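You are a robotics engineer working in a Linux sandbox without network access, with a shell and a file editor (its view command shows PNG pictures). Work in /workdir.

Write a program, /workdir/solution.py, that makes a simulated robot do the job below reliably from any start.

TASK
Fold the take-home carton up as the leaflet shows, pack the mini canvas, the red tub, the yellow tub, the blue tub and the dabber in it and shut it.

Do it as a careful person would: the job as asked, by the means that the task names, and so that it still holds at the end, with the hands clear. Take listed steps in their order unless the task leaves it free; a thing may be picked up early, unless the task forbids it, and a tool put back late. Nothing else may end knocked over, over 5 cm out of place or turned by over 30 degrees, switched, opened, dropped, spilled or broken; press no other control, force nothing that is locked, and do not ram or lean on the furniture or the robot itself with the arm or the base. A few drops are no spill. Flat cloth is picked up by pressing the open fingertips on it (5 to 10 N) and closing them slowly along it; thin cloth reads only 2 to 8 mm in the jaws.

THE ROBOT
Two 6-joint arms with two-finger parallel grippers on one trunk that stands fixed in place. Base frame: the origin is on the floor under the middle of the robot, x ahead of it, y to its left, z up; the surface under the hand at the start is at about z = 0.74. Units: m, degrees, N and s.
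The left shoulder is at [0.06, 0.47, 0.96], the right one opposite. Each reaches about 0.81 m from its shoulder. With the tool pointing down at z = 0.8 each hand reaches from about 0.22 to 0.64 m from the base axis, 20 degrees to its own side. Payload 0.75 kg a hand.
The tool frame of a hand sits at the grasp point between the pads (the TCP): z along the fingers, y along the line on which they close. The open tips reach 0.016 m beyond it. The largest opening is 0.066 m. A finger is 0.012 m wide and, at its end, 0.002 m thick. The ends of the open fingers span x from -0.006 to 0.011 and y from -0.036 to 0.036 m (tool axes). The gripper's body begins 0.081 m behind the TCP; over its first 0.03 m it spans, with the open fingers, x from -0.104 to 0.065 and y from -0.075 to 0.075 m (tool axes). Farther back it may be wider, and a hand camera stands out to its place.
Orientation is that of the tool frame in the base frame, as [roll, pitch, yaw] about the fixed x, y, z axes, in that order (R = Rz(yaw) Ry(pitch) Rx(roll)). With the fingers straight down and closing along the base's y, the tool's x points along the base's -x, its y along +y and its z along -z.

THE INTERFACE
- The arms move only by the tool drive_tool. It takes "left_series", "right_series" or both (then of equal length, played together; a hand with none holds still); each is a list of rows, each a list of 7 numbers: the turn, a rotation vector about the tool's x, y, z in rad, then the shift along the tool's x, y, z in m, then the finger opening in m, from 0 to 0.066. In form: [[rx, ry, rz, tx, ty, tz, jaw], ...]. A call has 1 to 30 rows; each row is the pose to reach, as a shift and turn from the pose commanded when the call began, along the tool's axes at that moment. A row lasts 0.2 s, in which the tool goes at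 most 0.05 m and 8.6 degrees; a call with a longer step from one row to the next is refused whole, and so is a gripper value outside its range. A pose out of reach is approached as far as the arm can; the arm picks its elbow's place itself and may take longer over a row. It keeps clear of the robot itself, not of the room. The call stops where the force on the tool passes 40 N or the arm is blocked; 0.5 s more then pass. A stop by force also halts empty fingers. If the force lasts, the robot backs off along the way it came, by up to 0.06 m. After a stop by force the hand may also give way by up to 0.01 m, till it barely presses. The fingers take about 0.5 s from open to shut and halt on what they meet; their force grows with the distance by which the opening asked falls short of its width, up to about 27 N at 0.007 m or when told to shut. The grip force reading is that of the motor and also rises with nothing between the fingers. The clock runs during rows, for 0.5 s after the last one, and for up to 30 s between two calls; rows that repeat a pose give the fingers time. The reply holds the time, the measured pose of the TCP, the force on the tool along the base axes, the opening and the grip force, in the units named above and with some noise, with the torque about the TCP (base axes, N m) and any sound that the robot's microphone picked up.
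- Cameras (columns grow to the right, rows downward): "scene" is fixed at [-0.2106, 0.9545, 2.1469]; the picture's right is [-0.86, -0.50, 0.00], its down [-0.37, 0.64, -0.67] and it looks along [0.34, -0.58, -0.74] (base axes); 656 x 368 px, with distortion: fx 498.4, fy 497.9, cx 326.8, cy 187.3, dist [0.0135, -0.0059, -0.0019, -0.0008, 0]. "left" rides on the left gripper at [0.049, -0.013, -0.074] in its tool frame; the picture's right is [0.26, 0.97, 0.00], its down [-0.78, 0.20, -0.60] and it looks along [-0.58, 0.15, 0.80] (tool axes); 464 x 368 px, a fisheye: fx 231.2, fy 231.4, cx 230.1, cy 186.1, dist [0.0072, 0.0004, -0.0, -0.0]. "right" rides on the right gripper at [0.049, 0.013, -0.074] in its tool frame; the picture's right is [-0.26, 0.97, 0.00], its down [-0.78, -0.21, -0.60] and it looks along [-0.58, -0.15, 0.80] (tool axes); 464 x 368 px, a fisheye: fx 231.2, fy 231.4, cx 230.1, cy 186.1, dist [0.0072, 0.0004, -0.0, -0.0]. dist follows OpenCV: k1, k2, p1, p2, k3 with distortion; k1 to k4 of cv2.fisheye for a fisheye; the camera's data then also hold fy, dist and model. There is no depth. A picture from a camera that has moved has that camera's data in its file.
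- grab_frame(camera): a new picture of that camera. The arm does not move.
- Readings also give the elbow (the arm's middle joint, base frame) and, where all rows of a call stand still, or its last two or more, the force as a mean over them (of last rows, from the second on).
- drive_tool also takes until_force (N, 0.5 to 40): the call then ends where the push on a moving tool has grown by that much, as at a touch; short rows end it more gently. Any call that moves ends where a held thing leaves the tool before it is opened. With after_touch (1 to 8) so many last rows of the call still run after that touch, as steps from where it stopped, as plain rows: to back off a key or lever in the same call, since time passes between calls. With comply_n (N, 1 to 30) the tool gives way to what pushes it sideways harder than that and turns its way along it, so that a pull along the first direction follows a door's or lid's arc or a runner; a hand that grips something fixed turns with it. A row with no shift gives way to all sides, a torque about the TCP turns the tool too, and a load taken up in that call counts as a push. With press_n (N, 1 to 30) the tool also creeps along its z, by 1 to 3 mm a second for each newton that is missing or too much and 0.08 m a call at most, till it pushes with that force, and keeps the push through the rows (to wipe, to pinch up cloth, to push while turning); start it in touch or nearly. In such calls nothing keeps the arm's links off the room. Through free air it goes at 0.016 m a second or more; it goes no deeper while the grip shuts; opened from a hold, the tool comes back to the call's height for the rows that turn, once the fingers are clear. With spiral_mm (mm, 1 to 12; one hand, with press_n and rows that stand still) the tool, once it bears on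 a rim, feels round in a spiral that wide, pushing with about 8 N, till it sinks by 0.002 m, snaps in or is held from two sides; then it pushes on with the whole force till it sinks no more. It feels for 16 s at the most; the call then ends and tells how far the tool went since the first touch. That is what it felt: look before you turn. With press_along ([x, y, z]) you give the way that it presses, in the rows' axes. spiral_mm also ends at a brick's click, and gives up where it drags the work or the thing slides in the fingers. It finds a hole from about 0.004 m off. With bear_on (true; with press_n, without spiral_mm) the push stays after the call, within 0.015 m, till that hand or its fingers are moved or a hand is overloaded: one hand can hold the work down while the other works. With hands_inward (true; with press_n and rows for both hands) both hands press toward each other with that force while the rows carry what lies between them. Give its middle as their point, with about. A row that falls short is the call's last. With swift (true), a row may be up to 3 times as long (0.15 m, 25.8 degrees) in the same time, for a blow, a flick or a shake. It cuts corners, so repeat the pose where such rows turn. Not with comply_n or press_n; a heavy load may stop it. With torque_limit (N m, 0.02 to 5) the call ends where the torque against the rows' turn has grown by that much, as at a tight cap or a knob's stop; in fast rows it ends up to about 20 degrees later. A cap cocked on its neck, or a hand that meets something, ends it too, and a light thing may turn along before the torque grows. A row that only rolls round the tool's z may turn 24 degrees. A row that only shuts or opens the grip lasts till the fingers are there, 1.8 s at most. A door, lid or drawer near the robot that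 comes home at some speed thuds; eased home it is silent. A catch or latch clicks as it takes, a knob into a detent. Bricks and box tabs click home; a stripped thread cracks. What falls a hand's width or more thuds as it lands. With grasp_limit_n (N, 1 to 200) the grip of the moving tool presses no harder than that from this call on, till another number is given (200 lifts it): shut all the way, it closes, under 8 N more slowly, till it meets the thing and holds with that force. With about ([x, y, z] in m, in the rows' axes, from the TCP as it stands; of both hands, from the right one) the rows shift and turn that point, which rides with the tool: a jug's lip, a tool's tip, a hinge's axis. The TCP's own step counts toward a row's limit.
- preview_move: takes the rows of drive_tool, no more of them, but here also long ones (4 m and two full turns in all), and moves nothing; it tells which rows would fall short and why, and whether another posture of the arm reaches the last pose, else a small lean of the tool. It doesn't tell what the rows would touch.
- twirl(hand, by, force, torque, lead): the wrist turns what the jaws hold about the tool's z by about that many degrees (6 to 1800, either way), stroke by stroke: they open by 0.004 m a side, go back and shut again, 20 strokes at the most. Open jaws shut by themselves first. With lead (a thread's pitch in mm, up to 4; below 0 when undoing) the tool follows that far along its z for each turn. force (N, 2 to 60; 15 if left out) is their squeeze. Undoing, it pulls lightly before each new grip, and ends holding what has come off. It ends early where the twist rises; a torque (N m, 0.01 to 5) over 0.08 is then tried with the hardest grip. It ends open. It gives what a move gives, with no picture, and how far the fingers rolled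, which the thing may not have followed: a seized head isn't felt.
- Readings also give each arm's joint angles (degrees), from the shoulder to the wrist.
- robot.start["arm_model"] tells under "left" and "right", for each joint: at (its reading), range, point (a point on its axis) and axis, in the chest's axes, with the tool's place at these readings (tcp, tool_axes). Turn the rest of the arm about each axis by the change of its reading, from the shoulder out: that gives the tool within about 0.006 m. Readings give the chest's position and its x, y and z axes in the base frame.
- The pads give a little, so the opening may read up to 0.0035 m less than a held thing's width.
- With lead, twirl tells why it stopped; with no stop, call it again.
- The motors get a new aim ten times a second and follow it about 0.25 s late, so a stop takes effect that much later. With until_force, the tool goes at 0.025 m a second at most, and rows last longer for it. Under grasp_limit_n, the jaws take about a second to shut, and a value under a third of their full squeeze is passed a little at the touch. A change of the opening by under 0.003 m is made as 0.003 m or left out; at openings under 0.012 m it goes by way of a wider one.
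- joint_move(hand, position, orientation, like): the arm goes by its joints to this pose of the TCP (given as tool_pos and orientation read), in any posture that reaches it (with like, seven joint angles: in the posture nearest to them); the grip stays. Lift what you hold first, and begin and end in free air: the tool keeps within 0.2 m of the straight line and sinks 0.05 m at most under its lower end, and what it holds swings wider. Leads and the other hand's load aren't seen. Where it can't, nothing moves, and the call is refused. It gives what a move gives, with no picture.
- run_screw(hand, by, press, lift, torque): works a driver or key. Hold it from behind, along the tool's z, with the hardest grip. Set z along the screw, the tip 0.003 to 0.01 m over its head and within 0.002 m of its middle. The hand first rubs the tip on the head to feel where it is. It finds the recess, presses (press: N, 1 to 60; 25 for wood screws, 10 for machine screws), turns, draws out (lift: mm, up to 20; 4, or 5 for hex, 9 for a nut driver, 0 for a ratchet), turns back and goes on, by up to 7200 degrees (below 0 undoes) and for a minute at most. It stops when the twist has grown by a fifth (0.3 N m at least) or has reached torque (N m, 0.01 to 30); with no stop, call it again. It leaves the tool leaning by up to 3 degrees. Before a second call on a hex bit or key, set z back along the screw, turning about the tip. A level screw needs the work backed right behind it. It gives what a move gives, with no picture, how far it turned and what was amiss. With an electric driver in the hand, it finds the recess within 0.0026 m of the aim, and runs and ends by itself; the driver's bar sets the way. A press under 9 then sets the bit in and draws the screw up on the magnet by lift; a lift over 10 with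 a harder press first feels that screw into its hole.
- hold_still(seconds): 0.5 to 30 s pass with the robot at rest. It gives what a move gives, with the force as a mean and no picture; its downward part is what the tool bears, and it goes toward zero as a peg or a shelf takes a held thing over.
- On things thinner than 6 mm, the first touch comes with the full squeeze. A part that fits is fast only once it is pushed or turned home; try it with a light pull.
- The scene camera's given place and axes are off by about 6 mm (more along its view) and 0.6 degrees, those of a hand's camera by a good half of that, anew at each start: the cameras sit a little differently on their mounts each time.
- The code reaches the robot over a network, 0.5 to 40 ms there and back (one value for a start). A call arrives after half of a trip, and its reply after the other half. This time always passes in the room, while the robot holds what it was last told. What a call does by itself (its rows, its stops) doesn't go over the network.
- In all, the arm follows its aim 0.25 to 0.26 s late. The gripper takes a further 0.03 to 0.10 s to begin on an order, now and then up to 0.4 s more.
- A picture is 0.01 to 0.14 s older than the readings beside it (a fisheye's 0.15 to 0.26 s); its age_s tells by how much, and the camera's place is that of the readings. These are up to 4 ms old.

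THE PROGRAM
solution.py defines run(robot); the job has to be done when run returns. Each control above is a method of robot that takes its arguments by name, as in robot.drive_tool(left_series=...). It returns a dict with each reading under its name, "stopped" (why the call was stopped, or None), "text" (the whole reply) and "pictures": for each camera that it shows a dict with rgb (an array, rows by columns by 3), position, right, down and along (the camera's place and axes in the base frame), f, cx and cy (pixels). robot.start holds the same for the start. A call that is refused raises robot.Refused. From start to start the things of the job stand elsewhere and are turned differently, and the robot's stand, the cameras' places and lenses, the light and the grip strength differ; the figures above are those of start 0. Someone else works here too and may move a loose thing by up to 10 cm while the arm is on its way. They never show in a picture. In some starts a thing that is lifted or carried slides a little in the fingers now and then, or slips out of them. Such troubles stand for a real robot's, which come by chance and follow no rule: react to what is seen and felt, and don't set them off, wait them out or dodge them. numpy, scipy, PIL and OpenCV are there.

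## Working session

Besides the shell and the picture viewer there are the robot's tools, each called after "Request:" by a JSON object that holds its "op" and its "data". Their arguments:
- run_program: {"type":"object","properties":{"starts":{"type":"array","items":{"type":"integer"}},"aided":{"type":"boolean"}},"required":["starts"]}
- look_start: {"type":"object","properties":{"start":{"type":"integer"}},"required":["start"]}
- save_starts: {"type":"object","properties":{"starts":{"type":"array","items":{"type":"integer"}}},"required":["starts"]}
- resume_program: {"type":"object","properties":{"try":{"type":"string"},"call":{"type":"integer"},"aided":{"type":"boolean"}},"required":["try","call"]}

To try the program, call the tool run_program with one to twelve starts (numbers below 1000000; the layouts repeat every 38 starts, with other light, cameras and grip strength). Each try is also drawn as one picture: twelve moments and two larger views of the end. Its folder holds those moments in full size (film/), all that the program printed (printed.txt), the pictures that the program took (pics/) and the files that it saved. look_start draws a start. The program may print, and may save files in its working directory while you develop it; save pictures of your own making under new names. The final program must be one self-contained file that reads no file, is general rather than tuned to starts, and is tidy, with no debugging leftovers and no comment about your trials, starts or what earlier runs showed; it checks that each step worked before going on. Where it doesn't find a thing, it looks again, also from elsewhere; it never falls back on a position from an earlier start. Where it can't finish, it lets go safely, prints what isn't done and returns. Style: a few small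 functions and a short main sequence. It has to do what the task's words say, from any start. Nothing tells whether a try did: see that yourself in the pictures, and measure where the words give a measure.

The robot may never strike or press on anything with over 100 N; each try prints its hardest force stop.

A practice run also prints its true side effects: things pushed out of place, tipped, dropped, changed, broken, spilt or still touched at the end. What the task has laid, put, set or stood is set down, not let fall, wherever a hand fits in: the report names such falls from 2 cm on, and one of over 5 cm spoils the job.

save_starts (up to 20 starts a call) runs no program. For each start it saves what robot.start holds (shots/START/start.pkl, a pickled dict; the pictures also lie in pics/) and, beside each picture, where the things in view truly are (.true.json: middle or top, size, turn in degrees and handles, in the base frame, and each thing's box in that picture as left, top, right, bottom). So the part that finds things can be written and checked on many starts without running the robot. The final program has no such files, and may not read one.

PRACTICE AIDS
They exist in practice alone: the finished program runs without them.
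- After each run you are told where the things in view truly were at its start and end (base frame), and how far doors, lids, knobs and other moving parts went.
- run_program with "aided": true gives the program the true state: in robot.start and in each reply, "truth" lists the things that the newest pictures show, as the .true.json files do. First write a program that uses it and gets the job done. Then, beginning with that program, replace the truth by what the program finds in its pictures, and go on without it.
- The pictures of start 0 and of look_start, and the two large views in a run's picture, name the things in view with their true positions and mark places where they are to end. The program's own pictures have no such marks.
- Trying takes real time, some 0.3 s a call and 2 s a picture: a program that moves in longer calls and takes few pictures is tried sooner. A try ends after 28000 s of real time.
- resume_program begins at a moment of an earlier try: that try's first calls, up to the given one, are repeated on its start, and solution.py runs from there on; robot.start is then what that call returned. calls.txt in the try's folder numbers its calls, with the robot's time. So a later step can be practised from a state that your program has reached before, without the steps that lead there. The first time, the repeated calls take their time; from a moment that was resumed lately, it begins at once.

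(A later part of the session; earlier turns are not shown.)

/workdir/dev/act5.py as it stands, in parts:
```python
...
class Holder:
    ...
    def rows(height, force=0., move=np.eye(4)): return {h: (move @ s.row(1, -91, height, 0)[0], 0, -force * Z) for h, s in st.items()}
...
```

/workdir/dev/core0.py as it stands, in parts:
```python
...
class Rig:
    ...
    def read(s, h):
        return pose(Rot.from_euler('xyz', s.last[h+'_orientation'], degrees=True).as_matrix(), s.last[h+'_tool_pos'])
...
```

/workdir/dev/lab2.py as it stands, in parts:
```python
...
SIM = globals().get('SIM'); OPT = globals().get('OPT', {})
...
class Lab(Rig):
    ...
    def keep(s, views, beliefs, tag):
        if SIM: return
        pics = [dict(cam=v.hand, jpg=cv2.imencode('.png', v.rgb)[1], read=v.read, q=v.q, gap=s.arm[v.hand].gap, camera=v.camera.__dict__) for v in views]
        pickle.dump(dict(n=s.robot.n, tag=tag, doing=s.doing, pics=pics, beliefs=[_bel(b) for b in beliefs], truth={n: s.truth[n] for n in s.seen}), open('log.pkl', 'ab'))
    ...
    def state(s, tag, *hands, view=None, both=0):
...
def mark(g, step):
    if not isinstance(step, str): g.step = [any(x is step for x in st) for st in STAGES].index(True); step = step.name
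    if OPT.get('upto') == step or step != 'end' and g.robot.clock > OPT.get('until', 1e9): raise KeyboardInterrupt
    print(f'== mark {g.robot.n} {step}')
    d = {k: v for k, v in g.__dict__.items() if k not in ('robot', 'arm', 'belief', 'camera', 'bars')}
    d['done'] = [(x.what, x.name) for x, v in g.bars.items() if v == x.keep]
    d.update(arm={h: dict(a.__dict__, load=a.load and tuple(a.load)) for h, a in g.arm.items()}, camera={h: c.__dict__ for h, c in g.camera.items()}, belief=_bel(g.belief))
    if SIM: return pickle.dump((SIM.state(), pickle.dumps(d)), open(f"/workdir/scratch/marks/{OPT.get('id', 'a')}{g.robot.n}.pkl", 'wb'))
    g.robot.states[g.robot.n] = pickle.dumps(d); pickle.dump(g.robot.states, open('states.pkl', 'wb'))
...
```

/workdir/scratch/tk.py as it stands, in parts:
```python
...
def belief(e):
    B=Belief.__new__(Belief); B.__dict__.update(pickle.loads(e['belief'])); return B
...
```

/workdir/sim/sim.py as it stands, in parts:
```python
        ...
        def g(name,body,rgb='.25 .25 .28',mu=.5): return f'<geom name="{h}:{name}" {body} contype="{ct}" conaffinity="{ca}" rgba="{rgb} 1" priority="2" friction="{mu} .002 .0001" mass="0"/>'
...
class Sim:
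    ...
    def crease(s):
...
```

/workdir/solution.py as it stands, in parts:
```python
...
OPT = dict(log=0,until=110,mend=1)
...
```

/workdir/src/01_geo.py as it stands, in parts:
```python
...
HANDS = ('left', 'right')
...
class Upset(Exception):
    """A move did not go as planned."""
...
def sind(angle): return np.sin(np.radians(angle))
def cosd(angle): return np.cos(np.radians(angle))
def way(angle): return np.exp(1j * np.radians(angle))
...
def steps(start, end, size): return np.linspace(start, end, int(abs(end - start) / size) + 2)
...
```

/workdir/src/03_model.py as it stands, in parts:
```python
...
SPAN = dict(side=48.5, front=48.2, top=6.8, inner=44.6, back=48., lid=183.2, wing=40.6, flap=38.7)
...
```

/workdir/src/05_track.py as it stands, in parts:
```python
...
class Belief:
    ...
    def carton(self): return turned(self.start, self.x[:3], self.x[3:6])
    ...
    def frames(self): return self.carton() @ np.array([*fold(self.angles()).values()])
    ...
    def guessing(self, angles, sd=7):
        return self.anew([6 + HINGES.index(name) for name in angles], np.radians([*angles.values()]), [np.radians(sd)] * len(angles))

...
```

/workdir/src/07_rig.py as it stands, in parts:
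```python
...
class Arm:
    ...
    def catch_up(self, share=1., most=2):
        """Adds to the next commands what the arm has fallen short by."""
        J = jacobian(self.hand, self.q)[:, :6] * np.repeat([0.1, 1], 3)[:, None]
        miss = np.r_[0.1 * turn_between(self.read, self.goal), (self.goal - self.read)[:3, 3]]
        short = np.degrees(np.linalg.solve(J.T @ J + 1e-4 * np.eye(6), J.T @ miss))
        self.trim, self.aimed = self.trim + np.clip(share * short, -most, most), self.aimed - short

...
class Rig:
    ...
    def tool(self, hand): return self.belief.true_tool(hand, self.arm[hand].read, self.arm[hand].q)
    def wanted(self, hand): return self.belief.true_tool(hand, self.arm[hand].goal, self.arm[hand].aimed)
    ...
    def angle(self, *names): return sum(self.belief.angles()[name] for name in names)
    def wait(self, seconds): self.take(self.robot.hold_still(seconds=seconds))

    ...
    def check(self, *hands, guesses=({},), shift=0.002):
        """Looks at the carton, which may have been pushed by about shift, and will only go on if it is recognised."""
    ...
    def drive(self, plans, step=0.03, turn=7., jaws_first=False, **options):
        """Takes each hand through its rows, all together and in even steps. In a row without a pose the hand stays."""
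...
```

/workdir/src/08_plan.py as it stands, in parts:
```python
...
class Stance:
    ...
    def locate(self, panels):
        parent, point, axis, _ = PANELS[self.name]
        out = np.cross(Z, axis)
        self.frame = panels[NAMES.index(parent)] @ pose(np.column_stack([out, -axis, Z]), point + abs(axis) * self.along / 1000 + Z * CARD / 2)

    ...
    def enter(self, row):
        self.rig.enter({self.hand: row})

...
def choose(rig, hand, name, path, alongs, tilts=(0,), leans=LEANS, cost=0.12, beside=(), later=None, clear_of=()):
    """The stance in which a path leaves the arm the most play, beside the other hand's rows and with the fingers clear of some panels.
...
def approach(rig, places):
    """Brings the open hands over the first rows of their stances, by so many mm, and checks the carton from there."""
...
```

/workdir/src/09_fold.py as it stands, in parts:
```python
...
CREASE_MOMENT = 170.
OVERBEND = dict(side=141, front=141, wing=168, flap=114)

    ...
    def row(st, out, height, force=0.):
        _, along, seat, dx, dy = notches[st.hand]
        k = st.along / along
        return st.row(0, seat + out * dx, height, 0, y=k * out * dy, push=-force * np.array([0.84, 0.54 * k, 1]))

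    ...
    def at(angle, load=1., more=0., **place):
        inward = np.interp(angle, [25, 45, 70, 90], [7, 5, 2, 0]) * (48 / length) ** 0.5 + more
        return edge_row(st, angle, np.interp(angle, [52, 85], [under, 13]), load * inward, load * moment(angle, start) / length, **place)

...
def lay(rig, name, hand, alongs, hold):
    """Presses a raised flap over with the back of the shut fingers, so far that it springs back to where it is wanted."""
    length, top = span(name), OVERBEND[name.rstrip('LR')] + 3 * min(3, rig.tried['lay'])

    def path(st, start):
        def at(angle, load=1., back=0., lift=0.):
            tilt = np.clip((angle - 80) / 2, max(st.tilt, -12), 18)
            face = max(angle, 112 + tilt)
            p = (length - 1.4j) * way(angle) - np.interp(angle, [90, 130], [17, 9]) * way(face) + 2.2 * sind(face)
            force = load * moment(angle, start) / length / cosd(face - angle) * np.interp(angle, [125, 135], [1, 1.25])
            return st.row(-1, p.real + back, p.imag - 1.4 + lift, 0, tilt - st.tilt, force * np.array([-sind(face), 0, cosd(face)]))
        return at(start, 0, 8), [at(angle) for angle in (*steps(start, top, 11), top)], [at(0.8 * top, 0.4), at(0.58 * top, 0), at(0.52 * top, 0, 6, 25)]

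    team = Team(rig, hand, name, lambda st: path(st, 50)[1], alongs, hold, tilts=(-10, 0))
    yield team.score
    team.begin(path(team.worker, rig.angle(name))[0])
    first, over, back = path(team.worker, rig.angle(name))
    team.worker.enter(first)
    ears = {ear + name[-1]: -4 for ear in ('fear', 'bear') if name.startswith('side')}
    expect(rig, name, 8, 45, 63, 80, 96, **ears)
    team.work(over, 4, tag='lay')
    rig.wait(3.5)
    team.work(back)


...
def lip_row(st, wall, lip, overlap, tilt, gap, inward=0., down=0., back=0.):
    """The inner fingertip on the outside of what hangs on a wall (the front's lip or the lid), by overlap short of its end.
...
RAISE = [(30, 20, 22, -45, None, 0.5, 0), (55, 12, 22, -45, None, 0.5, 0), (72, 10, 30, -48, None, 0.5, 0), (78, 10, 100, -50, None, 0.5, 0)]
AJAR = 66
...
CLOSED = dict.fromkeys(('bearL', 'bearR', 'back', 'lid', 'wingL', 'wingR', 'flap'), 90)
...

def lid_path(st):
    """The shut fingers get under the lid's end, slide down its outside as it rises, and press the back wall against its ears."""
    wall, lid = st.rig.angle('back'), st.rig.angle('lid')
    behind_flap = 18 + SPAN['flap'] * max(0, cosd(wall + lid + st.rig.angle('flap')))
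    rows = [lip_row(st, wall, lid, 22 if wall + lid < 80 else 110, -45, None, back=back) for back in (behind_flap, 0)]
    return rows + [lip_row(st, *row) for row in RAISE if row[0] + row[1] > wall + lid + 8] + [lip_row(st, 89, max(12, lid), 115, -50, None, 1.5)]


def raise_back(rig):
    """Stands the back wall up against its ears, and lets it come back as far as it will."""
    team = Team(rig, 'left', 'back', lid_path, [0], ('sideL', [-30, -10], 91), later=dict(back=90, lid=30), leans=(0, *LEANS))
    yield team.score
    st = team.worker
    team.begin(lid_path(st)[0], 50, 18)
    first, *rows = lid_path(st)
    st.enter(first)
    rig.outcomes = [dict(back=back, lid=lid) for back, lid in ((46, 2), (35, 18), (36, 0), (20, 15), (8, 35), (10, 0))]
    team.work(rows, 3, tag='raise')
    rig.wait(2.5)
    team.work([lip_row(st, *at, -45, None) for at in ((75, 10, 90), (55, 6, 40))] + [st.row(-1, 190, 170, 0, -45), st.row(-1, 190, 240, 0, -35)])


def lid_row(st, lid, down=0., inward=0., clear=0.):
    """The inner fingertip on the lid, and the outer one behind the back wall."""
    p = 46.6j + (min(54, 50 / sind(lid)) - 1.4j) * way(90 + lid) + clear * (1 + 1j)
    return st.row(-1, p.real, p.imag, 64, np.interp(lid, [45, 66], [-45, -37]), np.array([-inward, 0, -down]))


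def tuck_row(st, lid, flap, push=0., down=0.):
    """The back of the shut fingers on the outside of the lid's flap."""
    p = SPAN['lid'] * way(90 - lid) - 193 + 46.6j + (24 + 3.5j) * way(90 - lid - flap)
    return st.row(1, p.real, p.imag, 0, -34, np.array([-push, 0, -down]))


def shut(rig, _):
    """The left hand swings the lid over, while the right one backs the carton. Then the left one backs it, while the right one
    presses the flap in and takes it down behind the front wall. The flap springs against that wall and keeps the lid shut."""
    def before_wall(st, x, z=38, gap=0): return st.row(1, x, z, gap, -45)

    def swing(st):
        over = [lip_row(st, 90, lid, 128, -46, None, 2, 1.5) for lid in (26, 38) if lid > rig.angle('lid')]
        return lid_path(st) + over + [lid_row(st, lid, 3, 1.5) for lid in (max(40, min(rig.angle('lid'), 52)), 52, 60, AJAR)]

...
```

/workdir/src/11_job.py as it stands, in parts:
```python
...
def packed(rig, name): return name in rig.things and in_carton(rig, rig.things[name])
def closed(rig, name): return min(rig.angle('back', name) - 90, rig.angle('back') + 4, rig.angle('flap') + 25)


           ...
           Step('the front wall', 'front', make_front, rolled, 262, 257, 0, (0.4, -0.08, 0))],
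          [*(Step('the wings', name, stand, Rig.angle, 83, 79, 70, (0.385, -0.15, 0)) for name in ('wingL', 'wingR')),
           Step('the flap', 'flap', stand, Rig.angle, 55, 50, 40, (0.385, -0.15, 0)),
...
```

```bash
cd /workdir; python3 - <<'EOF'
s=open('/workdir/dev/lab2.py').read()
s=s.replace("""    if not isinstance(step, str): g.step""","""    late = not isinstance(step, str) and g.robot.clock > OPT.get('until', 1e9)
    if not isinstance(step, str): g.step""").replace("step != 'end' and g.robot.clock > OPT.get('until', 1e9): raise","late: raise")
s=s.replace("        if SIM: return\n        pics","        if SIM: return OPT.get('looks') and SIM.frames.extend(cv2.resize(v.rgb, OPT['view']['size']) for v in views)\n        pics")
open('/workdir/dev/lab2.py','w').write(s)
EOF
sed -n 242,256p sim/sim.py | cut -c1-220
time python3 sim/go.py - "C=(.385,-.085,0),edge=.26,off=1,mu_f=.7,mu_c=.45,fold=TRAY(back=42,lid=4,flap=62,wingL=95,wingR=95),cols=5,opts=dict(log=1,looks=1,first='lid',until=10,touch=1,view=dict(az=-90,el=8,width=.55,at=(0,30,80),size=(300,220)))" 2>&1 | cut -c1-260 | tail -n +15
```

```text
    def view(s,az=200,el=30,at=(0,0,30),width=.5,size=(320,240),tag=''):
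        C=s.body('base'); c=C[:3,3]+np.array(at)/1000; d=-rot([0,0,1],az)@rot([0,1,0],-el)@[1,0,0]
        r=K.unit(np.cross(d,[0,0,1])); dn=np.cross(d,r); W,H=size; D=1.2
        x,y=np.meshgrid(np.arange(W)-W/2,np.arange(H)-H/2); rays=d*D+(x[...,None]*r+y[...,None]*dn)*width/W
        rays=(rays/np.linalg.norm(rays,axis=-1,keepdims=True)).reshape(-1,3)
        gid,dist,nrm=s.cast(c-d*D,rays,('platform','upper'))
        im=(s.m.geom_rgba[gid,:3]*(.55+.3*abs(nrm@K.unit([.3,.5,.8]))+.25*abs(nrm@d))[:,None]).clip(0,1); im[gid<0]=.85
        im=im.reshape(H,W,3); G=gid.reshape(H,W); e=(G!=np.roll(G,1,0))|(G!=np.roll(G,1,1)); im[e]*=.55
        im=np.ascontiguousarray((im[...,::-1]*255).astype(np.uint8)); cv2.putText(im,tag,(3,12),0,.42,(0,0,200),1)
        s.frames.append(im); return im
    def sheet(s,cols=4,fn='/workdir/scratch/a.png'):
        ims=list(s.frames)
        while len(ims)%cols: ims.append(ims[0]*0)
        cv2.imwrite(fn,np.vstack([np.hstack(ims[i:i+cols]) for i in range(0,len(ims),cols)]))
if __name__=='__main__':
== mark 17 ajar
 #18 first | r [-0 -90 126] e[-0 1 0] F[1 2 -6] gap 0.0/17 | hold 11 | | [0.387, -0.089, 0.741] 0 0
       l:m>lid[0,-1,-2]
 #19 tuck | r [-0 -76 110] e[-0 1 2] F[-5 -11  7] gap 0.0/17 | l [0 74 52] e[0 1 -1] F[-3 10 7] gap 63.7/0 | flap=99 | [0.387, -0.091, 0.741] 0 0
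       l:m>lid[0,-5,-3] r:m>flap[0,5,-1]
 #20 tuck | r [-1 -75 81] e[-1 3 2] F[-0 -7 7] gap 0.0/17 | l [-0 72 46] e[-0 0 2] F[-5 16 10] gap 64.6/2 | back=88 lid=76 flap=112 | [0.387, -0.087, 0.741] 0 0
       l:p>back[1,-9,-5] r:m>flap[0,6,-2] wingL>bearL[0,1,-1] wingR>bearR[0,1,-1]
 #21 tuck | r [-4 -79 47] e[-4 5 3] F[-2 -7 11] gap 0.0/17 | l [-1 72 35] e[-1 -1 1] F[-5 16 12] gap 64.6/2 | lid=86 | [0.384, -0.087, 0.741] -1 0
       l:p>back[1,-8,-4] l:m>lid[0,-2,-3] r:p>flap[0,1,0] r:m>top[1,0,-7] r:m>flap[1,6,1] wingL>bearL[0,1,-1] wingR>bearR[0,1,-1]
 #22 in | r [ 2 -135  95] e[2 -5 -3] F[7 6 -8] gap 60.0/0 | hold 6 | flap=92 | [0.385, -0.089, 0.741] 0 0
       l:m>lid[0,0,-3] inner>flap[0,2,0] wingL>bearL[0,1,0] wingR>bearR[0,1,0]
 see 24 lr 0.73 0.71x83 0.73x178 back+5 lid-7
 #25 home | l [-3 71 31] e[-4 -3 0] F[-5 7 18] gap 64.8/3 | lid=93 flap=85 | [0.385, -0.088, 0.741] 0 0
       l:m>lid[1,-1,-12] base>wingL[0,0,1] base>wingR[0,0,1] inner>flap[0,1,0] lid>bearL[-1,0,-10] lid>bearR[1,0,-10]
 #27 off | l [3 120 78] e[2 1 -0] F[5 -8 -7] gap 64.0/0 | | [0.385, -0.088, 0.741] 0 0
       inner>flap[0,1,-1] lid>bearL[0,0,-6] lid>bearR[0,0,-6]
 see 31 lr 0.91 0.89x85 0.91x212 lid-6 flap-16
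  -> 31 t=31 [ 0.385 -0.088] 0 front=91(90) top=90(90) inner=90(91) back=93(90) lid=87(92) flap=70(86) sideL=90(90) fearL=90(90) bearL=88(90) wingL=95(95) sideR=91(90) fearR=89(90) bearR=89(90) wingR=96(95)
DONE 4 31
FINISHED
== mark 31 end
wall 14.6 peak 22
real	0m15.228s
user	0m21.146s
sys	0m0.646s
```

View /workdir/scratch/a.png

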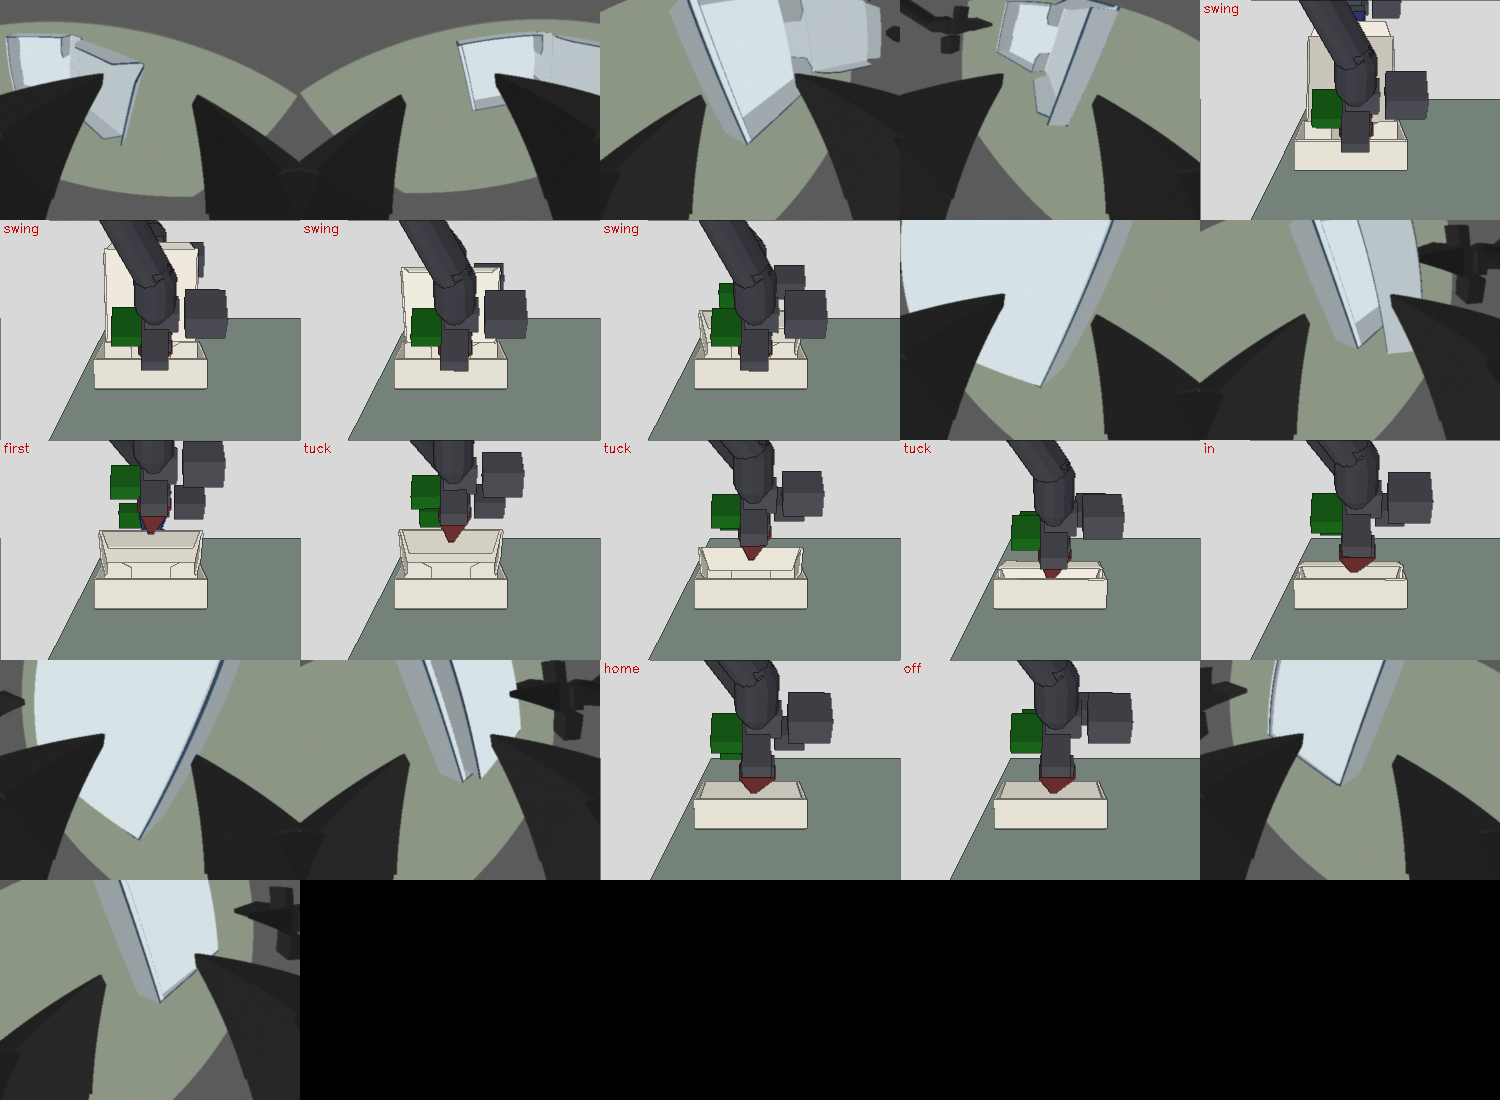

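```bash
cd /workdir; python3 - <<'EOF'
s=open('/workdir/src/09_fold.py').read()
a=s.index('def shut(')
new='''def tuck(rig, front, back):
    """The right hand presses the flap in and takes it down behind the front wall, while the left one backs the carton."""
    lid, rest = rig.angle('back', 'lid') - 90, rig.angle('flap')
    front.enter(tuck_row(front, lid, rest - 22))
    rig.state('first', 'right', 'left') #dev
    for part in ([(lid, rest, 0, 0), (lid, 85, 3, 0), (lid, 100, 5, 0)], [(max(lid, 73), 116, 8, 0.5)], [(78, 114, 9, 1), (83, 109, 9, 2), (84, 108, 8, 3)]):
        rig.drive({'right': [tuck_row(front, *at) for at in part], 'left': [lid_row(back, AJAR + at[0] - lid, 3 + at[3], at[2]) for at in part]}, 0.012)
        for arm in rig.arm.values():
            arm.catch_up(0.5, 1)
        rig.state('tuck', 'right', 'left', both=1) #dev
    rig.drive({'right': [before_wall(front, *at) for at in ((-7, 52), (10, 62), (55, 75, 60))], 'left': [lid_row(back, 84, 5, push) for push in (3, 1, 0)]})
    rig.state('in', 'right', 'left') #dev


def shut(rig, _):
    """The left hand swings the lid over, while the right one backs the carton; the flap is tucked in, and the lid pressed home.
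    The flap springs against the front wall, and that keeps the lid shut."""
    def swing(st):
        over = [lip_row(st, 90, lid, 128, -46, None, 2, 1.5) for lid in (26, 38) if lid > rig.angle('lid')]
        return lid_path(st) + over + [lid_row(st, lid, 3, 1.5) for lid in (np.clip(rig.angle('lid'), 40, 52), 52, 60, AJAR)]

    def look(*guesses):
        rig.belief = rig.belief.guessing(dict(back=89), 1).guessing(dict(flap=rest), 3)
        rig.check(*HANDS, guesses=guesses, shift=0.004)
        for st in (front, back):
            st.locate(rig.belief.frames())

    leans = (0, -8, 8, -18, 18)
    front = choose(rig, 'right', 'front', lambda st: [before_wall(st, 2), tuck_row(st, AJAR, 50), tuck_row(st, 83, 108, 9)], [0], leans=leans)
    back = choose(rig, 'left', 'back', lambda st: swing(st) + [lid_row(st, 90, 10)], [0], leans=leans, later=CLOSED)
    yield min(front.score, back.score)
    approach(rig, {front: (before_wall(front, 8), 40), back: (swing(back)[0], 50)})
    (first, *rows), rest = swing(back), rig.angle('flap')
    rig.enter({'right': before_wall(front, 8), 'left': first})
    front.enter(before_wall(front, 2.5))
    rig.outcomes = [CLOSED] + [dict(back=wall, lid=lid, flap=rest) for wall, lid in ((88, 82), (72, 70), (52, 52), (48, 35), (44, 12))]
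    for k in range(0, len(rows), 3):
        rig.drive({'left': rows[k:k + 3]})
        rig.arm['left'].catch_up(0.4, 1)
        rig.state('swing', 'left', 'right') #dev
    rig.drive({'right': [before_wall(front, 25), before_wall(front, 55, 75, 60)]})
    look(*(dict(lid=AJAR + more) for more in (-14, -7, 0, 7, 15)))
    mark(rig, 'ajar') #dev
    if 52 < rig.angle('lid') < 77:
        tuck(rig, front, back)
        look(dict(lid=85, flap=92), dict(lid=77, flap=85), dict(lid=80, flap=50))
    if rig.angle('lid', 'flap') > 160:
        rig.drive({'left': [lid_row(back, 90, 6), lid_row(back, 90, 10)]})
        rig.state('home', 'left') #dev
        rig.wait(5)
    rig.drive({'left': [lid_row(back, min(88, rig.angle('lid')), clear=clear) for clear in (3, 15, 45)]})
    rig.state('off', 'left') #dev


'''
s=s[:a]+new
s=s.replace('def tuck_row(','''def before_wall(st, x, z=38, gap=0):
    return st.row(1, x, z, gap, -45)


def tuck_row(''')
open('/workdir/src/09_fold.py','w').write(s)
s=open('/workdir/src/11_job.py').read()
s=s.replace("rig.angle('flap') + 25)","rig.angle('flap') + 50)")
open('/workdir/src/11_job.py','w').write(s)
EOF
F="fold=TRAY(back=42,lid=4"
GREP='^(UPSET|WRONG|GAVEUP|ERROR|FINI)|Error|!!|see (17|18|24|25)' W=120 python3 sim/batch.py - "C=(.385,-.085,0),edge=.26,off=1,mu_f=.7,mu_c=.45,$F,flap=62,wingL=95,wingR=95),opts=dict(log=1,touch=1,first='lid',until=10)" "seed=1" "seed=2,mu_f=.5" "seed=3,mu_f=1.1" "seed=4,mu_c=.25" "seed=5,mu_c=.8,mu_f=1" "seed=6,$F,flap=50,wingL=80,wingR=80)" "seed=7,$F,flap=72,wingL=102,wingR=102)" "seed=8,fold=TRAY(back=50,lid=50,flap=58,wingL=95,wingR=95)" "seed=9,C=(.43,-.06,12)" "seed=10,mu_t=.25,mu_f=.5,$F,flap=50,wingL=85,wingR=76)" | sed 's/front=90 top=90 inner=9. //; s/side.=.. fear.=.. //g'
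```

```text
--0 seed=1: t=32 at [ 0.382 -0.09 ] -0 peak 20 front=90 top=91 inner=91 back=89 lid=92 flap=86 bearL=90 wingL=95 bearR=90 wingR=95
   FINISHED
--1 seed=2,mu_f=.5: t=32 at [ 0.385 -0.092] 0 peak 21 front=90 top=91 inner=91 back=89 lid=91 flap=88 bearL=90 wingL=95 bearR=90 wingR=95
    see 24 lr 0.84 0.69x68 0.84x156 
   FINISHED
--2 seed=3,mu_f=1.1: t=31 at [ 0.386 -0.086] 0 peak 30 front=90 top=91 inner=91 back=89 lid=92 flap=86 bearL=90 wingL=95 bearR=90 wingR=95
   FINISHED
--3 seed=4,mu_c=.25: t=31 at [ 0.383 -0.09 ] 0 peak 21 front=90 top=91 inner=91 back=89 lid=91 flap=87 bearL=90 wingL=95 bearR=90 wingR=95
   FINISHED
--4 seed=5,mu_c=.8,mu_f=1: t=32 at [ 0.386 -0.088] 0 peak 28 front=90 top=91 inner=91 back=89 lid=93 flap=85 bearL=90 wingL=95 bearR=90 wingR=95
    see 17 lr 0.86 0.77x59 0.86x191 
    see 24 lr 0.83 0.73x66 0.83x153 front+4
   FINISHED
--5 seed=6,fold=TRAY(back=42,lid=4,flap=50,wingL=80,wingR=80): t=24 at [ 0.39  -0.218] -3 peak 23 back=42 lid=11 flap=50 bearL=89 wingL=80 bearR=89 wingR=80
   UPSET 20 the carton does not look as expected
--6 seed=7,fold=TRAY(back=42,lid=4,flap=72,wingL=102,wingR=102): t=32 at [ 0.382 -0.09 ] -0 peak 21 front=90 top=91 inner=91 back=89 lid=90 flap=89 bearL=90 wingL=102 bearR=90 wingR=102
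    see 24 lr 0.84 0.72x62 0.84x146 
   FINISHED
--7 seed=8,fold=TRAY(back=50,lid=50,flap=58,wingL=95,wingR=95): t=24 at [ 0.393 -0.122] -1 peak 40 back=49 lid=67 flap=58 bearL=99 wingL=96 bearR=99 wingR=96
   WRONG 15 {'back': 50, 'lid': -61, 'bearL': -83, 'bearR': -82}
   WRONG 15 {'back': 49, 'lid': -46, 'bearL': -83, 'bearR': -82}
      !! 21 force
   UPSET 21 force
--8 seed=9,C=(.43,-.06,12): t=32 at [ 0.428 -0.065] 12 peak 21 front=90 top=91 inner=91 back=89 lid=92 flap=86 bearL=90 wingL=95 bearR=90 wingR=95
   FINISHED
--9 seed=10,mu_t=.25,mu_f=.5,fold=TRAY(back=42,lid=4,flap=50,wingL=85,wingR=76): t=20 at [ 0.385 -0.235] -1 peak 19 back=42 lid=12 flap=50 bearL=89 wingL=85 bearR=89 wingR=76
      !! hits 14 {('left:rail', 'lid'): 0.1}
   UPSET 16 the carton does not look as expected
      !! hits 17 {('left:rail', 'lid'): 0.1}
      !! hits 18 {('left:rail', 'lid'): 0.2}
```

```bash
cd /workdir; for k in 5 7; do cut -c1-200 scratch/batch$k.txt | sed -n 4,24p; done
```

```text
 stances front r along 0 lean 0 tilt 0 side -1 score 14.0; back l along 0 lean 0 tilt 0 side 1 score 14.2;
 see 6 rl 0.89 0.94x205 0.89x485 
 #9 swing | l [-1 188 189] e[-1 -1 1] F[-1 2 -1] gap 0.0/17 | hold 10 | front=90 top=90 inner=90 back=56 lid=9 flap=50 sideL=90 fearL=90 bearL=89 wingL=80 sideR=90 fearR=90 bearR=89 wingR=80 | [0.385,
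       
 #10 swing | l [-1 84 118] e[-1 -1 2] F[-5 9 6] gap 0.0/17 | hold 10 | back=87 lid=16 | [0.386, -0.087, 0.741] 0 0
       l:p>lid[0,-1,-1] r:m>front[0,1,0]
 #11 swing | l [1 87 67] e[1 1 -2] F[0 1 6] gap 64.1/1 | hold 10 | back=90 lid=35 | [0.389, -0.091, 0.741] 0 0
       l:m>lid[0,-1,-3] r:m>front[0,1,-1]
 #12 swing | l [11 80 69] e[11 7 15] F[-8 17 19] gap 63.8/0 | hold 11 | lid=38 bearL=91 bearR=91 | [0.397, -0.099, 0.741] -2 0
       l:m>lid[4,-12,-13] r:m>front[0,7,-2] front>fearL[0,1,0] front>fearR[0,1,0] top>fearL[0,0,-4] top>fearR[0,0,-4] back>bearL[0,-6,0] back>bearR[0,-6,0] wingL>sideL[-4,0,-22] wingR>sideR[4,0,-22]
 see 15 lr 0.91 0.77x60 0.91x242 
== mark 15 ajar
 #16 off | l [-3 134 111] e[-3 -2 -7] F[6 -8 -6] gap 64.0/0 | back=42 lid=12 | [0.39, -0.218, 0.741] -3 0
       
 see 20 lr 0.28 0.16x69 0.32x194 back+30 lid+58 mm+112
UPSET 20 the carton does not look as expected
 see 27 lr 0.91 0.35x22 0.91x272 
  -> 27 t=24 [ 0.388 -0.22 ] -2 front=89(90) top=90(90) inner=90(90) back=45(42) lid=8(11) flap=50(50) sideL=90(90) fearL=90(90) bearL=89(89) wingL=79(80) sideR=90(90) fearR=90(90) bearR=90(89) wingR=
== mark 27 end
 stances front r along 0 lean 0 tilt 0 side -1 score 14.0; back l along 0 lean 0 tilt 0 side 1 score 14.4;
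 see 6 rl 0.89 0.85x167 0.89x233 
 #11 swing | l [8 69 86] e[8 -9 23] F[4 -6 7] gap 63.1/0 | hold 10 | front=90 top=90 inner=90 back=60 lid=75 flap=58 sideL=90 fearL=90 bearL=112 wingL=136 sideR=90 fearR=90 bearR=112 wingR=136 | [0.39
       l:p>lid[0,-2,-13] l:m>lid[0,0,-1] r:m>front[0,2,-1] top>sideL[-2,0,0] top>sideR[2,0,0] wingL>bearL[0,0,-4] wingR>bearR[0,0,-4]
 #12 swing | l [8 73 62] e[8 0 9] F[-3 8 14] gap 63.5/0 | hold 10 | back=41 lid=119 bearL=170 wingL=106 bearR=170 wingR=106 | [0.392, -0.093, 0.741] -1 0
       l:p>lid[-2,-3,-10] r:m>front[0,2,-1] top>fearL[0,0,-1] top>fearR[0,0,-1] wingL>bearL[-1,0,-1] wingR>bearR[1,0,-1]
 see 15 lr 0.57 0.25x52 0.57x206 back+50 lid-61 bearL-83 wingL-9 bearR-82 wingR-9
WRONG 15 {'back': 50, 'lid': -61, 'bearL': -83, 'bearR': -82}
 see 15 lr 0.60 0.23x58 0.60x190 front+4 back+49 lid-46 bearL-83 wingL-9 bearR-82 wingR-9
WRONG 15 {'back': 49, 'lid': -46, 'bearL': -83, 'bearR': -82}
== mark 15 ajar
 #17 first | r [ 1 -102 100] e[1 1 2] F[-3 -2 6] gap 0.0/17 | hold 16 | lid=121 wingL=104 wingR=104 | [0.392, -0.093, 0.741] -1 0
       l:p>lid[0,-3,-10] top>fearL[0,0,-2] top>fearR[0,0,-2] wingL>bearL[-2,0,-1] wingR>bearR[2,0,-1]
 #18 tuck | r [-8 -74 81] e[-7 12 1] F[-5 -6 7] gap 0.0/17 | l [4 71 62] e[4 -2 9] F[-3 12 16] gap 63.6/0 | back=43 wingL=109 wingR=109 | [0.393, -0.101, 0.741] -1 0
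       l:p>lid[-1,-5,-11] top>fearL[0,0,-4] top>fearR[0,0,-4] wingL>bearL[-3,-1,-1] wingR>bearR[3,-1,-1]
 #19 tuck | r [-6 -69 80] e[-6 10 2] F[-5 -5 6] gap 0.0/17 | l [4 69 62] e[3 -4 9] F[-1 10 17] gap 63.5/0 | | [0.393, -0.104, 0.741] -1 0
       l:p>lid[-1,-7,-16] top>fearL[0,0,-3] top>fearR[0,0,-3] wingL>bearL[-3,0,-2] wingR>bearR[3,0,-2]
 #20 tuck | r [-7 -80 42] e[-7 5 -3] F[-0 -1 5] gap 0.0/17 | l [4 67 62] e[3 -5 19] F[-4 16 28] gap 63.2/0 | flap=63 wingL=114 wingR=114 | [0.393, -0.106, 0.741] -1 0
       l:p>lid[1,-11,-24] top>fearL[0,0,-6] top>fearR[0,0,-6] wingL>bearL[-6,1,-4] wingR>bearR[6,1,-4]
   !! 21 force
UPSET 21 force
```

```bash
cd /workdir; python3 - <<'EOF'
s=open('/workdir/src/09_fold.py').read()
old=s[s.index('def lid_path('):s.index('def raise_back(')]
s=s.replace(old,'''def lid_path(st):
    """The shut fingers press the back wall against its ears. They get under a straight lid's end and slide down it as it rises;
    a lid that is bent already they push by its crease."""
    wall, lid = st.rig.angle('back'), st.rig.angle('lid')
    if wall > 35 and lid > 28:
        return [lip_row(st, wall, lid, 172, -48, None, back=16)] + [lip_row(st, angle, lid + 4, 172, -48, None, 3) for angle in steps(wall, 90, 10)[1:]]
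    behind_flap = 18 + SPAN['flap'] * max(0, cosd(wall + lid + st.rig.angle('flap')))
    rows = [lip_row(st, wall, lid, 22, -45, None, back=back) for back in (behind_flap, 0)]
    return rows + [lip_row(st, *row) for row in RAISE if row[0] + row[1] > wall + lid + 8] + [lip_row(st, 89, 12, 115, -50, None, 1.5)]


''')
old=s[s.index('def lid_row('):s.index('def before_wall(')]
s=s.replace(old,'''def lid_row(st, lid, down=0., inward=0., clear=0., tilt=-37., gap=64):
    """The inner fingertip on the lid, and the outer one behind the back wall."""
    p = 46.6j + (min(54, 50 / sind(lid)) - 1.4j) * way(90 + lid) + clear * (1 + 1j)
    return st.row(-1, p.real, p.imag, gap, tilt, np.array([-inward, 0, -down]))


''')
old=s[s.index('    def swing(st):'):s.index('    def look(*guesses)')]
s=s.replace(old,'''    def swing(st):
        lid = np.clip(rig.angle('lid') + 10, 38, AJAR)
        over = [lip_row(st, 90, lid - less, overlap, -46, None, 2, 1.5) for less, overlap in (((4, 155),) if lid > 38 else ((12, 125),))]
        astride = [lid_row(st, lid, 2.5, 2, tilt=lid - 83, gap=gap) for gap in (0, 64)]
        return lid_path(st) + over + astride + [lid_row(st, angle, 3, 1.5, tilt=tilt) for angle, tilt in np.linspace((lid, lid - 83), (AJAR, -37), 4)[1:]]

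''')
s=s.replace('''        rig.arm['left'].catch_up(0.4, 1)
        rig.state('swing', 'left', 'right') #dev
''','''        rig.state('swing', 'left', 'right') #dev
        if (rig.tool('left') - rig.wanted('left'))[2, 3] > 0.012:
            rig.drive({'left': [lid_row(back, 40, clear=clear) for clear in (0, 10, 40)]})
            raise Upset('the lid is blocked')
        rig.arm['left'].catch_up(0.4, 1)
''')
s=s.replace("wing=168, flap=114","wing=172, flap=114").replace("OVERBEND[name.rstrip('LR')] + 3 * min(3, rig.tried['lay'])","min(172, OVERBEND[name.rstrip('LR')] + 3 * min(3, rig.tried['lay']))")
open('/workdir/src/09_fold.py','w').write(s)
s=open('/workdir/src/11_job.py').read()
s=s.replace("Rig.angle, 83, 79, 70,","Rig.angle, 88, 85, 80,")
open('/workdir/src/11_job.py','w').write(s)
EOF
F="fold=TRAY(back=42,lid=4"; W9="flap=58,wingL=95,wingR=95)"
GREP='^(UPSET|WRONG|GAVEUP|ERROR|FINI)|Error|!!' W=120 python3 sim/batch.py - "C=(.385,-.085,0),edge=.26,off=1,mu_f=.7,mu_c=.45,$F,flap=62,wingL=95,wingR=95),opts=dict(log=1,touch=1,first='lid',until=10)" "seed=1" "seed=2,mu_f=.5,fold=TRAY(back=50,lid=50,$W9" "seed=3,mu_f=1.1,fold=TRAY(back=51,lid=55,$W9" "seed=4,fold=TRAY(back=48,lid=35,$W9" "seed=5,fold=TRAY(back=46,lid=24,$W9" "seed=6,$F,flap=50,wingL=80,wingR=80)" "seed=7,fold=TRAY(back=70,lid=55,$W9" "seed=8,fold=TRAY(back=50,lid=50,$W9" "seed=9,fold=TRAY(back=28,lid=20,$W9" "seed=10,mu_t=.25,mu_f=.5,$F,flap=50,wingL=87,wingR=87)" | sed 's/front=9. top=9. inner=9. //; s/side.=.. fear.=.. //g'
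```

```text
--0 seed=1: t=32 at [ 0.383 -0.088] 0 peak 22 back=89 lid=92 flap=86 bearL=90 wingL=95 bearR=90 wingR=95
   FINISHED
--1 seed=2,mu_f=.5,fold=TRAY(back=50,lid=50,flap=58,wingL=95,wingR=95): t=32 at [ 0.385 -0.092] -1 peak 21 back=89 lid=93 flap=85 bearL=90 wingL=95 bearR=90 wingR=95
   FINISHED
--2 seed=3,mu_f=1.1,fold=TRAY(back=51,lid=55,flap=58,wingL=95,wingR=95): t=30 at [ 0.39  -0.088] -1 peak 23 back=89 lid=93 flap=85 bearL=90 wingL=95 bearR=90 wingR=95
   FINISHED
--3 seed=4,fold=TRAY(back=48,lid=35,flap=58,wingL=95,wingR=95): t=13 at [ 0.386 -0.086] -0 peak 41 back=38 lid=49 flap=61 bearL=89 wingL=95 bearR=89 wingR=95
      !! 7 force
   UPSET 7 force
--4 seed=5,fold=TRAY(back=46,lid=24,flap=58,wingL=95,wingR=95): t=32 at [ 0.385 -0.085] 0 peak 23 back=89 lid=93 flap=85 bearL=90 wingL=95 bearR=90 wingR=95
   FINISHED
--5 seed=6,fold=TRAY(back=42,lid=4,flap=50,wingL=80,wingR=80): t=20 at [ 0.322 -0.048] -9 peak 26 back=42 lid=11 flap=50 bearL=89 wingL=80 bearR=89 wingR=80
   UPSET 13 the lid is blocked
--6 seed=7,fold=TRAY(back=70,lid=55,flap=58,wingL=95,wingR=95): t=29 at [ 0.383 -0.085] 0 peak 20 back=90 lid=93 flap=86 bearL=90 wingL=95 bearR=90 wingR=95
   FINISHED
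--7 seed=8,fold=TRAY(back=50,lid=50,flap=58,wingL=95,wingR=95): t=32 at [ 0.386 -0.092] 0 peak 21 back=89 lid=93 flap=85 bearL=90 wingL=95 bearR=90 wingR=95
   FINISHED
--8 seed=9,fold=TRAY(back=28,lid=20,flap=58,wingL=95,wingR=95): t=19 at [ 0.34  -0.068] -6 peak 30 back=36 lid=23 flap=58 bearL=89 wingL=95 bearR=89 wingR=95
   UPSET 13 the lid is blocked
--9 seed=10,mu_t=.25,mu_f=.5,fold=TRAY(back=42,lid=4,flap=50,wingL=87,wingR=87): t=27 at [ 0.393 -0.218] 0 peak 20 back=45 lid=45 flap=50 bearL=89 wingL=87 bearR=89 wingR=87
   UPSET 22 the carton does not look as expected
```

```bash
cd /workdir; for k in 3 8 9; do cut -c1-200 scratch/batch$k.txt | sed -n 5,24p; done
```

```text
 see 6 rl 0.94 0.92x187 0.94x318 
   !! 7 force
UPSET 7 force
 see 14 lr 0.92 0.84x89 0.92x229 back+9 lid-9 flap-4 mm+11
  -> 14 t=13 [ 0.38  -0.077] -1 front=90(90) top=90(90) inner=90(90) back=46(38) lid=41(49) flap=58(62) sideL=92(90) fearL=90(90) bearL=90(89) wingL=96(95) sideR=90(90) fearR=90(90) bearR=91(89) wingR
== mark 14 end
 see 6 rl 0.86 0.87x205 0.86x480 
 #9 swing | l [-1 187 189] e[-1 -1 1] F[-1 1 -2] gap 0.0/17 | hold 10 | front=90 top=90 inner=90 back=40 lid=29 flap=58 sideL=90 fearL=90 bearL=89 wingL=95 sideR=90 fearR=90 bearR=89 wingR=95 | [0.385
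       
 #10 swing | l [0 84 120] e[0 -1 3] F[-5 9 6] gap 0.0/16 | hold 10 | back=64 lid=49 | [0.386, -0.087, 0.741] 0 0
       l:p>lid[0,-1,-1] r:m>front[0,1,0]
 #11 swing | l [2 85 75] e[2 -2 5] F[0 1 9] gap 64.3/1 | hold 10 | back=77 lid=52 bearL=109 bearR=109 | [0.388, -0.091, 0.741] 0 0
       l:m>lid[0,-2,-5] r:m>front[0,2,-1] wingL>bearL[0,-2,-7] wingR>bearR[0,-2,-7]
 #12 swing | l [10 75 77] e[10 2 23] F[-9 17 23] gap 64.1/0 | hold 11 | back=81 bearL=135 wingL=91 bearR=135 wingR=91 | [0.395, -0.098, 0.741] -1 0
       l:m>lid[5,-13,-17] r:m>front[0,6,-1] top>sideL[-9,1,0] top>sideR[9,1,0] wingL>bearL[5,-10,-34] wingR>bearR[-5,-10,-34]
UPSET 13 the lid is blocked
 see 20 lr 0.88 0.86x147 0.88x264 flap+4 mm+11
  -> 20 t=19 [ 0.351 -0.072] -4 front=92(90) top=90(90) inner=90(90) back=38(36) lid=20(23) flap=62(58) sideL=90(90) fearL=90(90) bearL=88(89) wingL=96(95) sideR=90(90) fearR=90(90) bearR=87(89) wingR
== mark 20 end
 see 6 rl 0.88 0.91x214 0.88x500 
 #9 swing | l [-1 188 189] e[-1 -1 1] F[-1 1 -2] gap 0.0/17 | hold 10 | front=90 top=90 inner=90 back=56 lid=9 flap=50 sideL=90 fearL=90 bearL=89 wingL=87 sideR=90 fearR=90 bearR=89 wingR=87 | [0.385,
       
 #10 swing | l [-1 84 118] e[-1 -1 1] F[-5 9 6] gap 0.0/17 | hold 10 | back=86 lid=16 | [0.385, -0.088, 0.741] 0 0
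       l:p>lid[0,-1,-1] r:m>front[0,1,0]
 #11 swing | l [-1 87 68] e[-1 0 -2] F[-0 1 6] gap 64.1/0 | hold 10 | back=90 lid=34 | [0.387, -0.09, 0.741] 0 0
       l:m>lid[0,-1,-2] r:m>front[0,1,0]
 #12 swing | l [-0 74 51] e[-1 1 -2] F[-4 7 7] gap 64.0/0 | hold 10 | lid=64 | [0.387, -0.09, 0.741] 0 0
       l:m>lid[0,-1,-2] r:m>front[0,2,0] back>bearL[0,-1,0] back>bearR[0,-1,0]
 see 15 lr 0.89 0.77x64 0.89x197 flap+5
== mark 15 ajar
 #16 first | r [-1 -88 138] e[-1 1 0] F[2 2 -7] gap 0.0/17 | hold 9 | lid=62 | [0.387, -0.093, 0.741] 0 0
       l:m>lid[0,-1,-2]
 #17 tuck | r [-3 -70 119] e[-3 5 4] F[-6 -9 8] gap 0.0/16 | l [-6 70 51] e[-6 -3 -3] F[-3 8 6] gap 64.2/1 | back=87 lid=71 flap=52 | [0.384, -0.093, 0.741] 0 0
       l:p>back[0,-3,-1] r:p>flap[0,3,-2] wingL>bearL[0,1,-1] wingR>bearR[0,1,-1]
 #18 tuck | r [-9 -65 81] e[-8 13 3] F[-0 -1 6] gap 0.0/17 | l [-12 62 44] e[-12 -11  1] F[-4 8 6] gap 64.0/0 | back=90 lid=79 flap=50 | [0.382, -0.1, 0.741] 1 0
       r:p>lid[0,0,-1]
 #19 tuck | r [-7 -68 58] e[-7 16 14] F[-3 -2 18] gap 0.0/18 | l [-12 64 31] e[-12 -8 -2] F[-2 2 6] gap 64.1/0 | lid=88 flap=26 | [0.383, -0.101, 0.741] 1 0
       l:m>lid[0,0,-1] r:p>lid[3,1,-13] top>flap[0,0,10] wingL>bearL[0,1,0] wingR>bearR[0,1,0]
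 #20 in | r [ 5 -147  89] e[5 -17 -10] F[7 6 -8] gap 59.9/0 | hold 11 | lid=86 flap=50 | [0.395, -0.196, 0.741] 1 0
```

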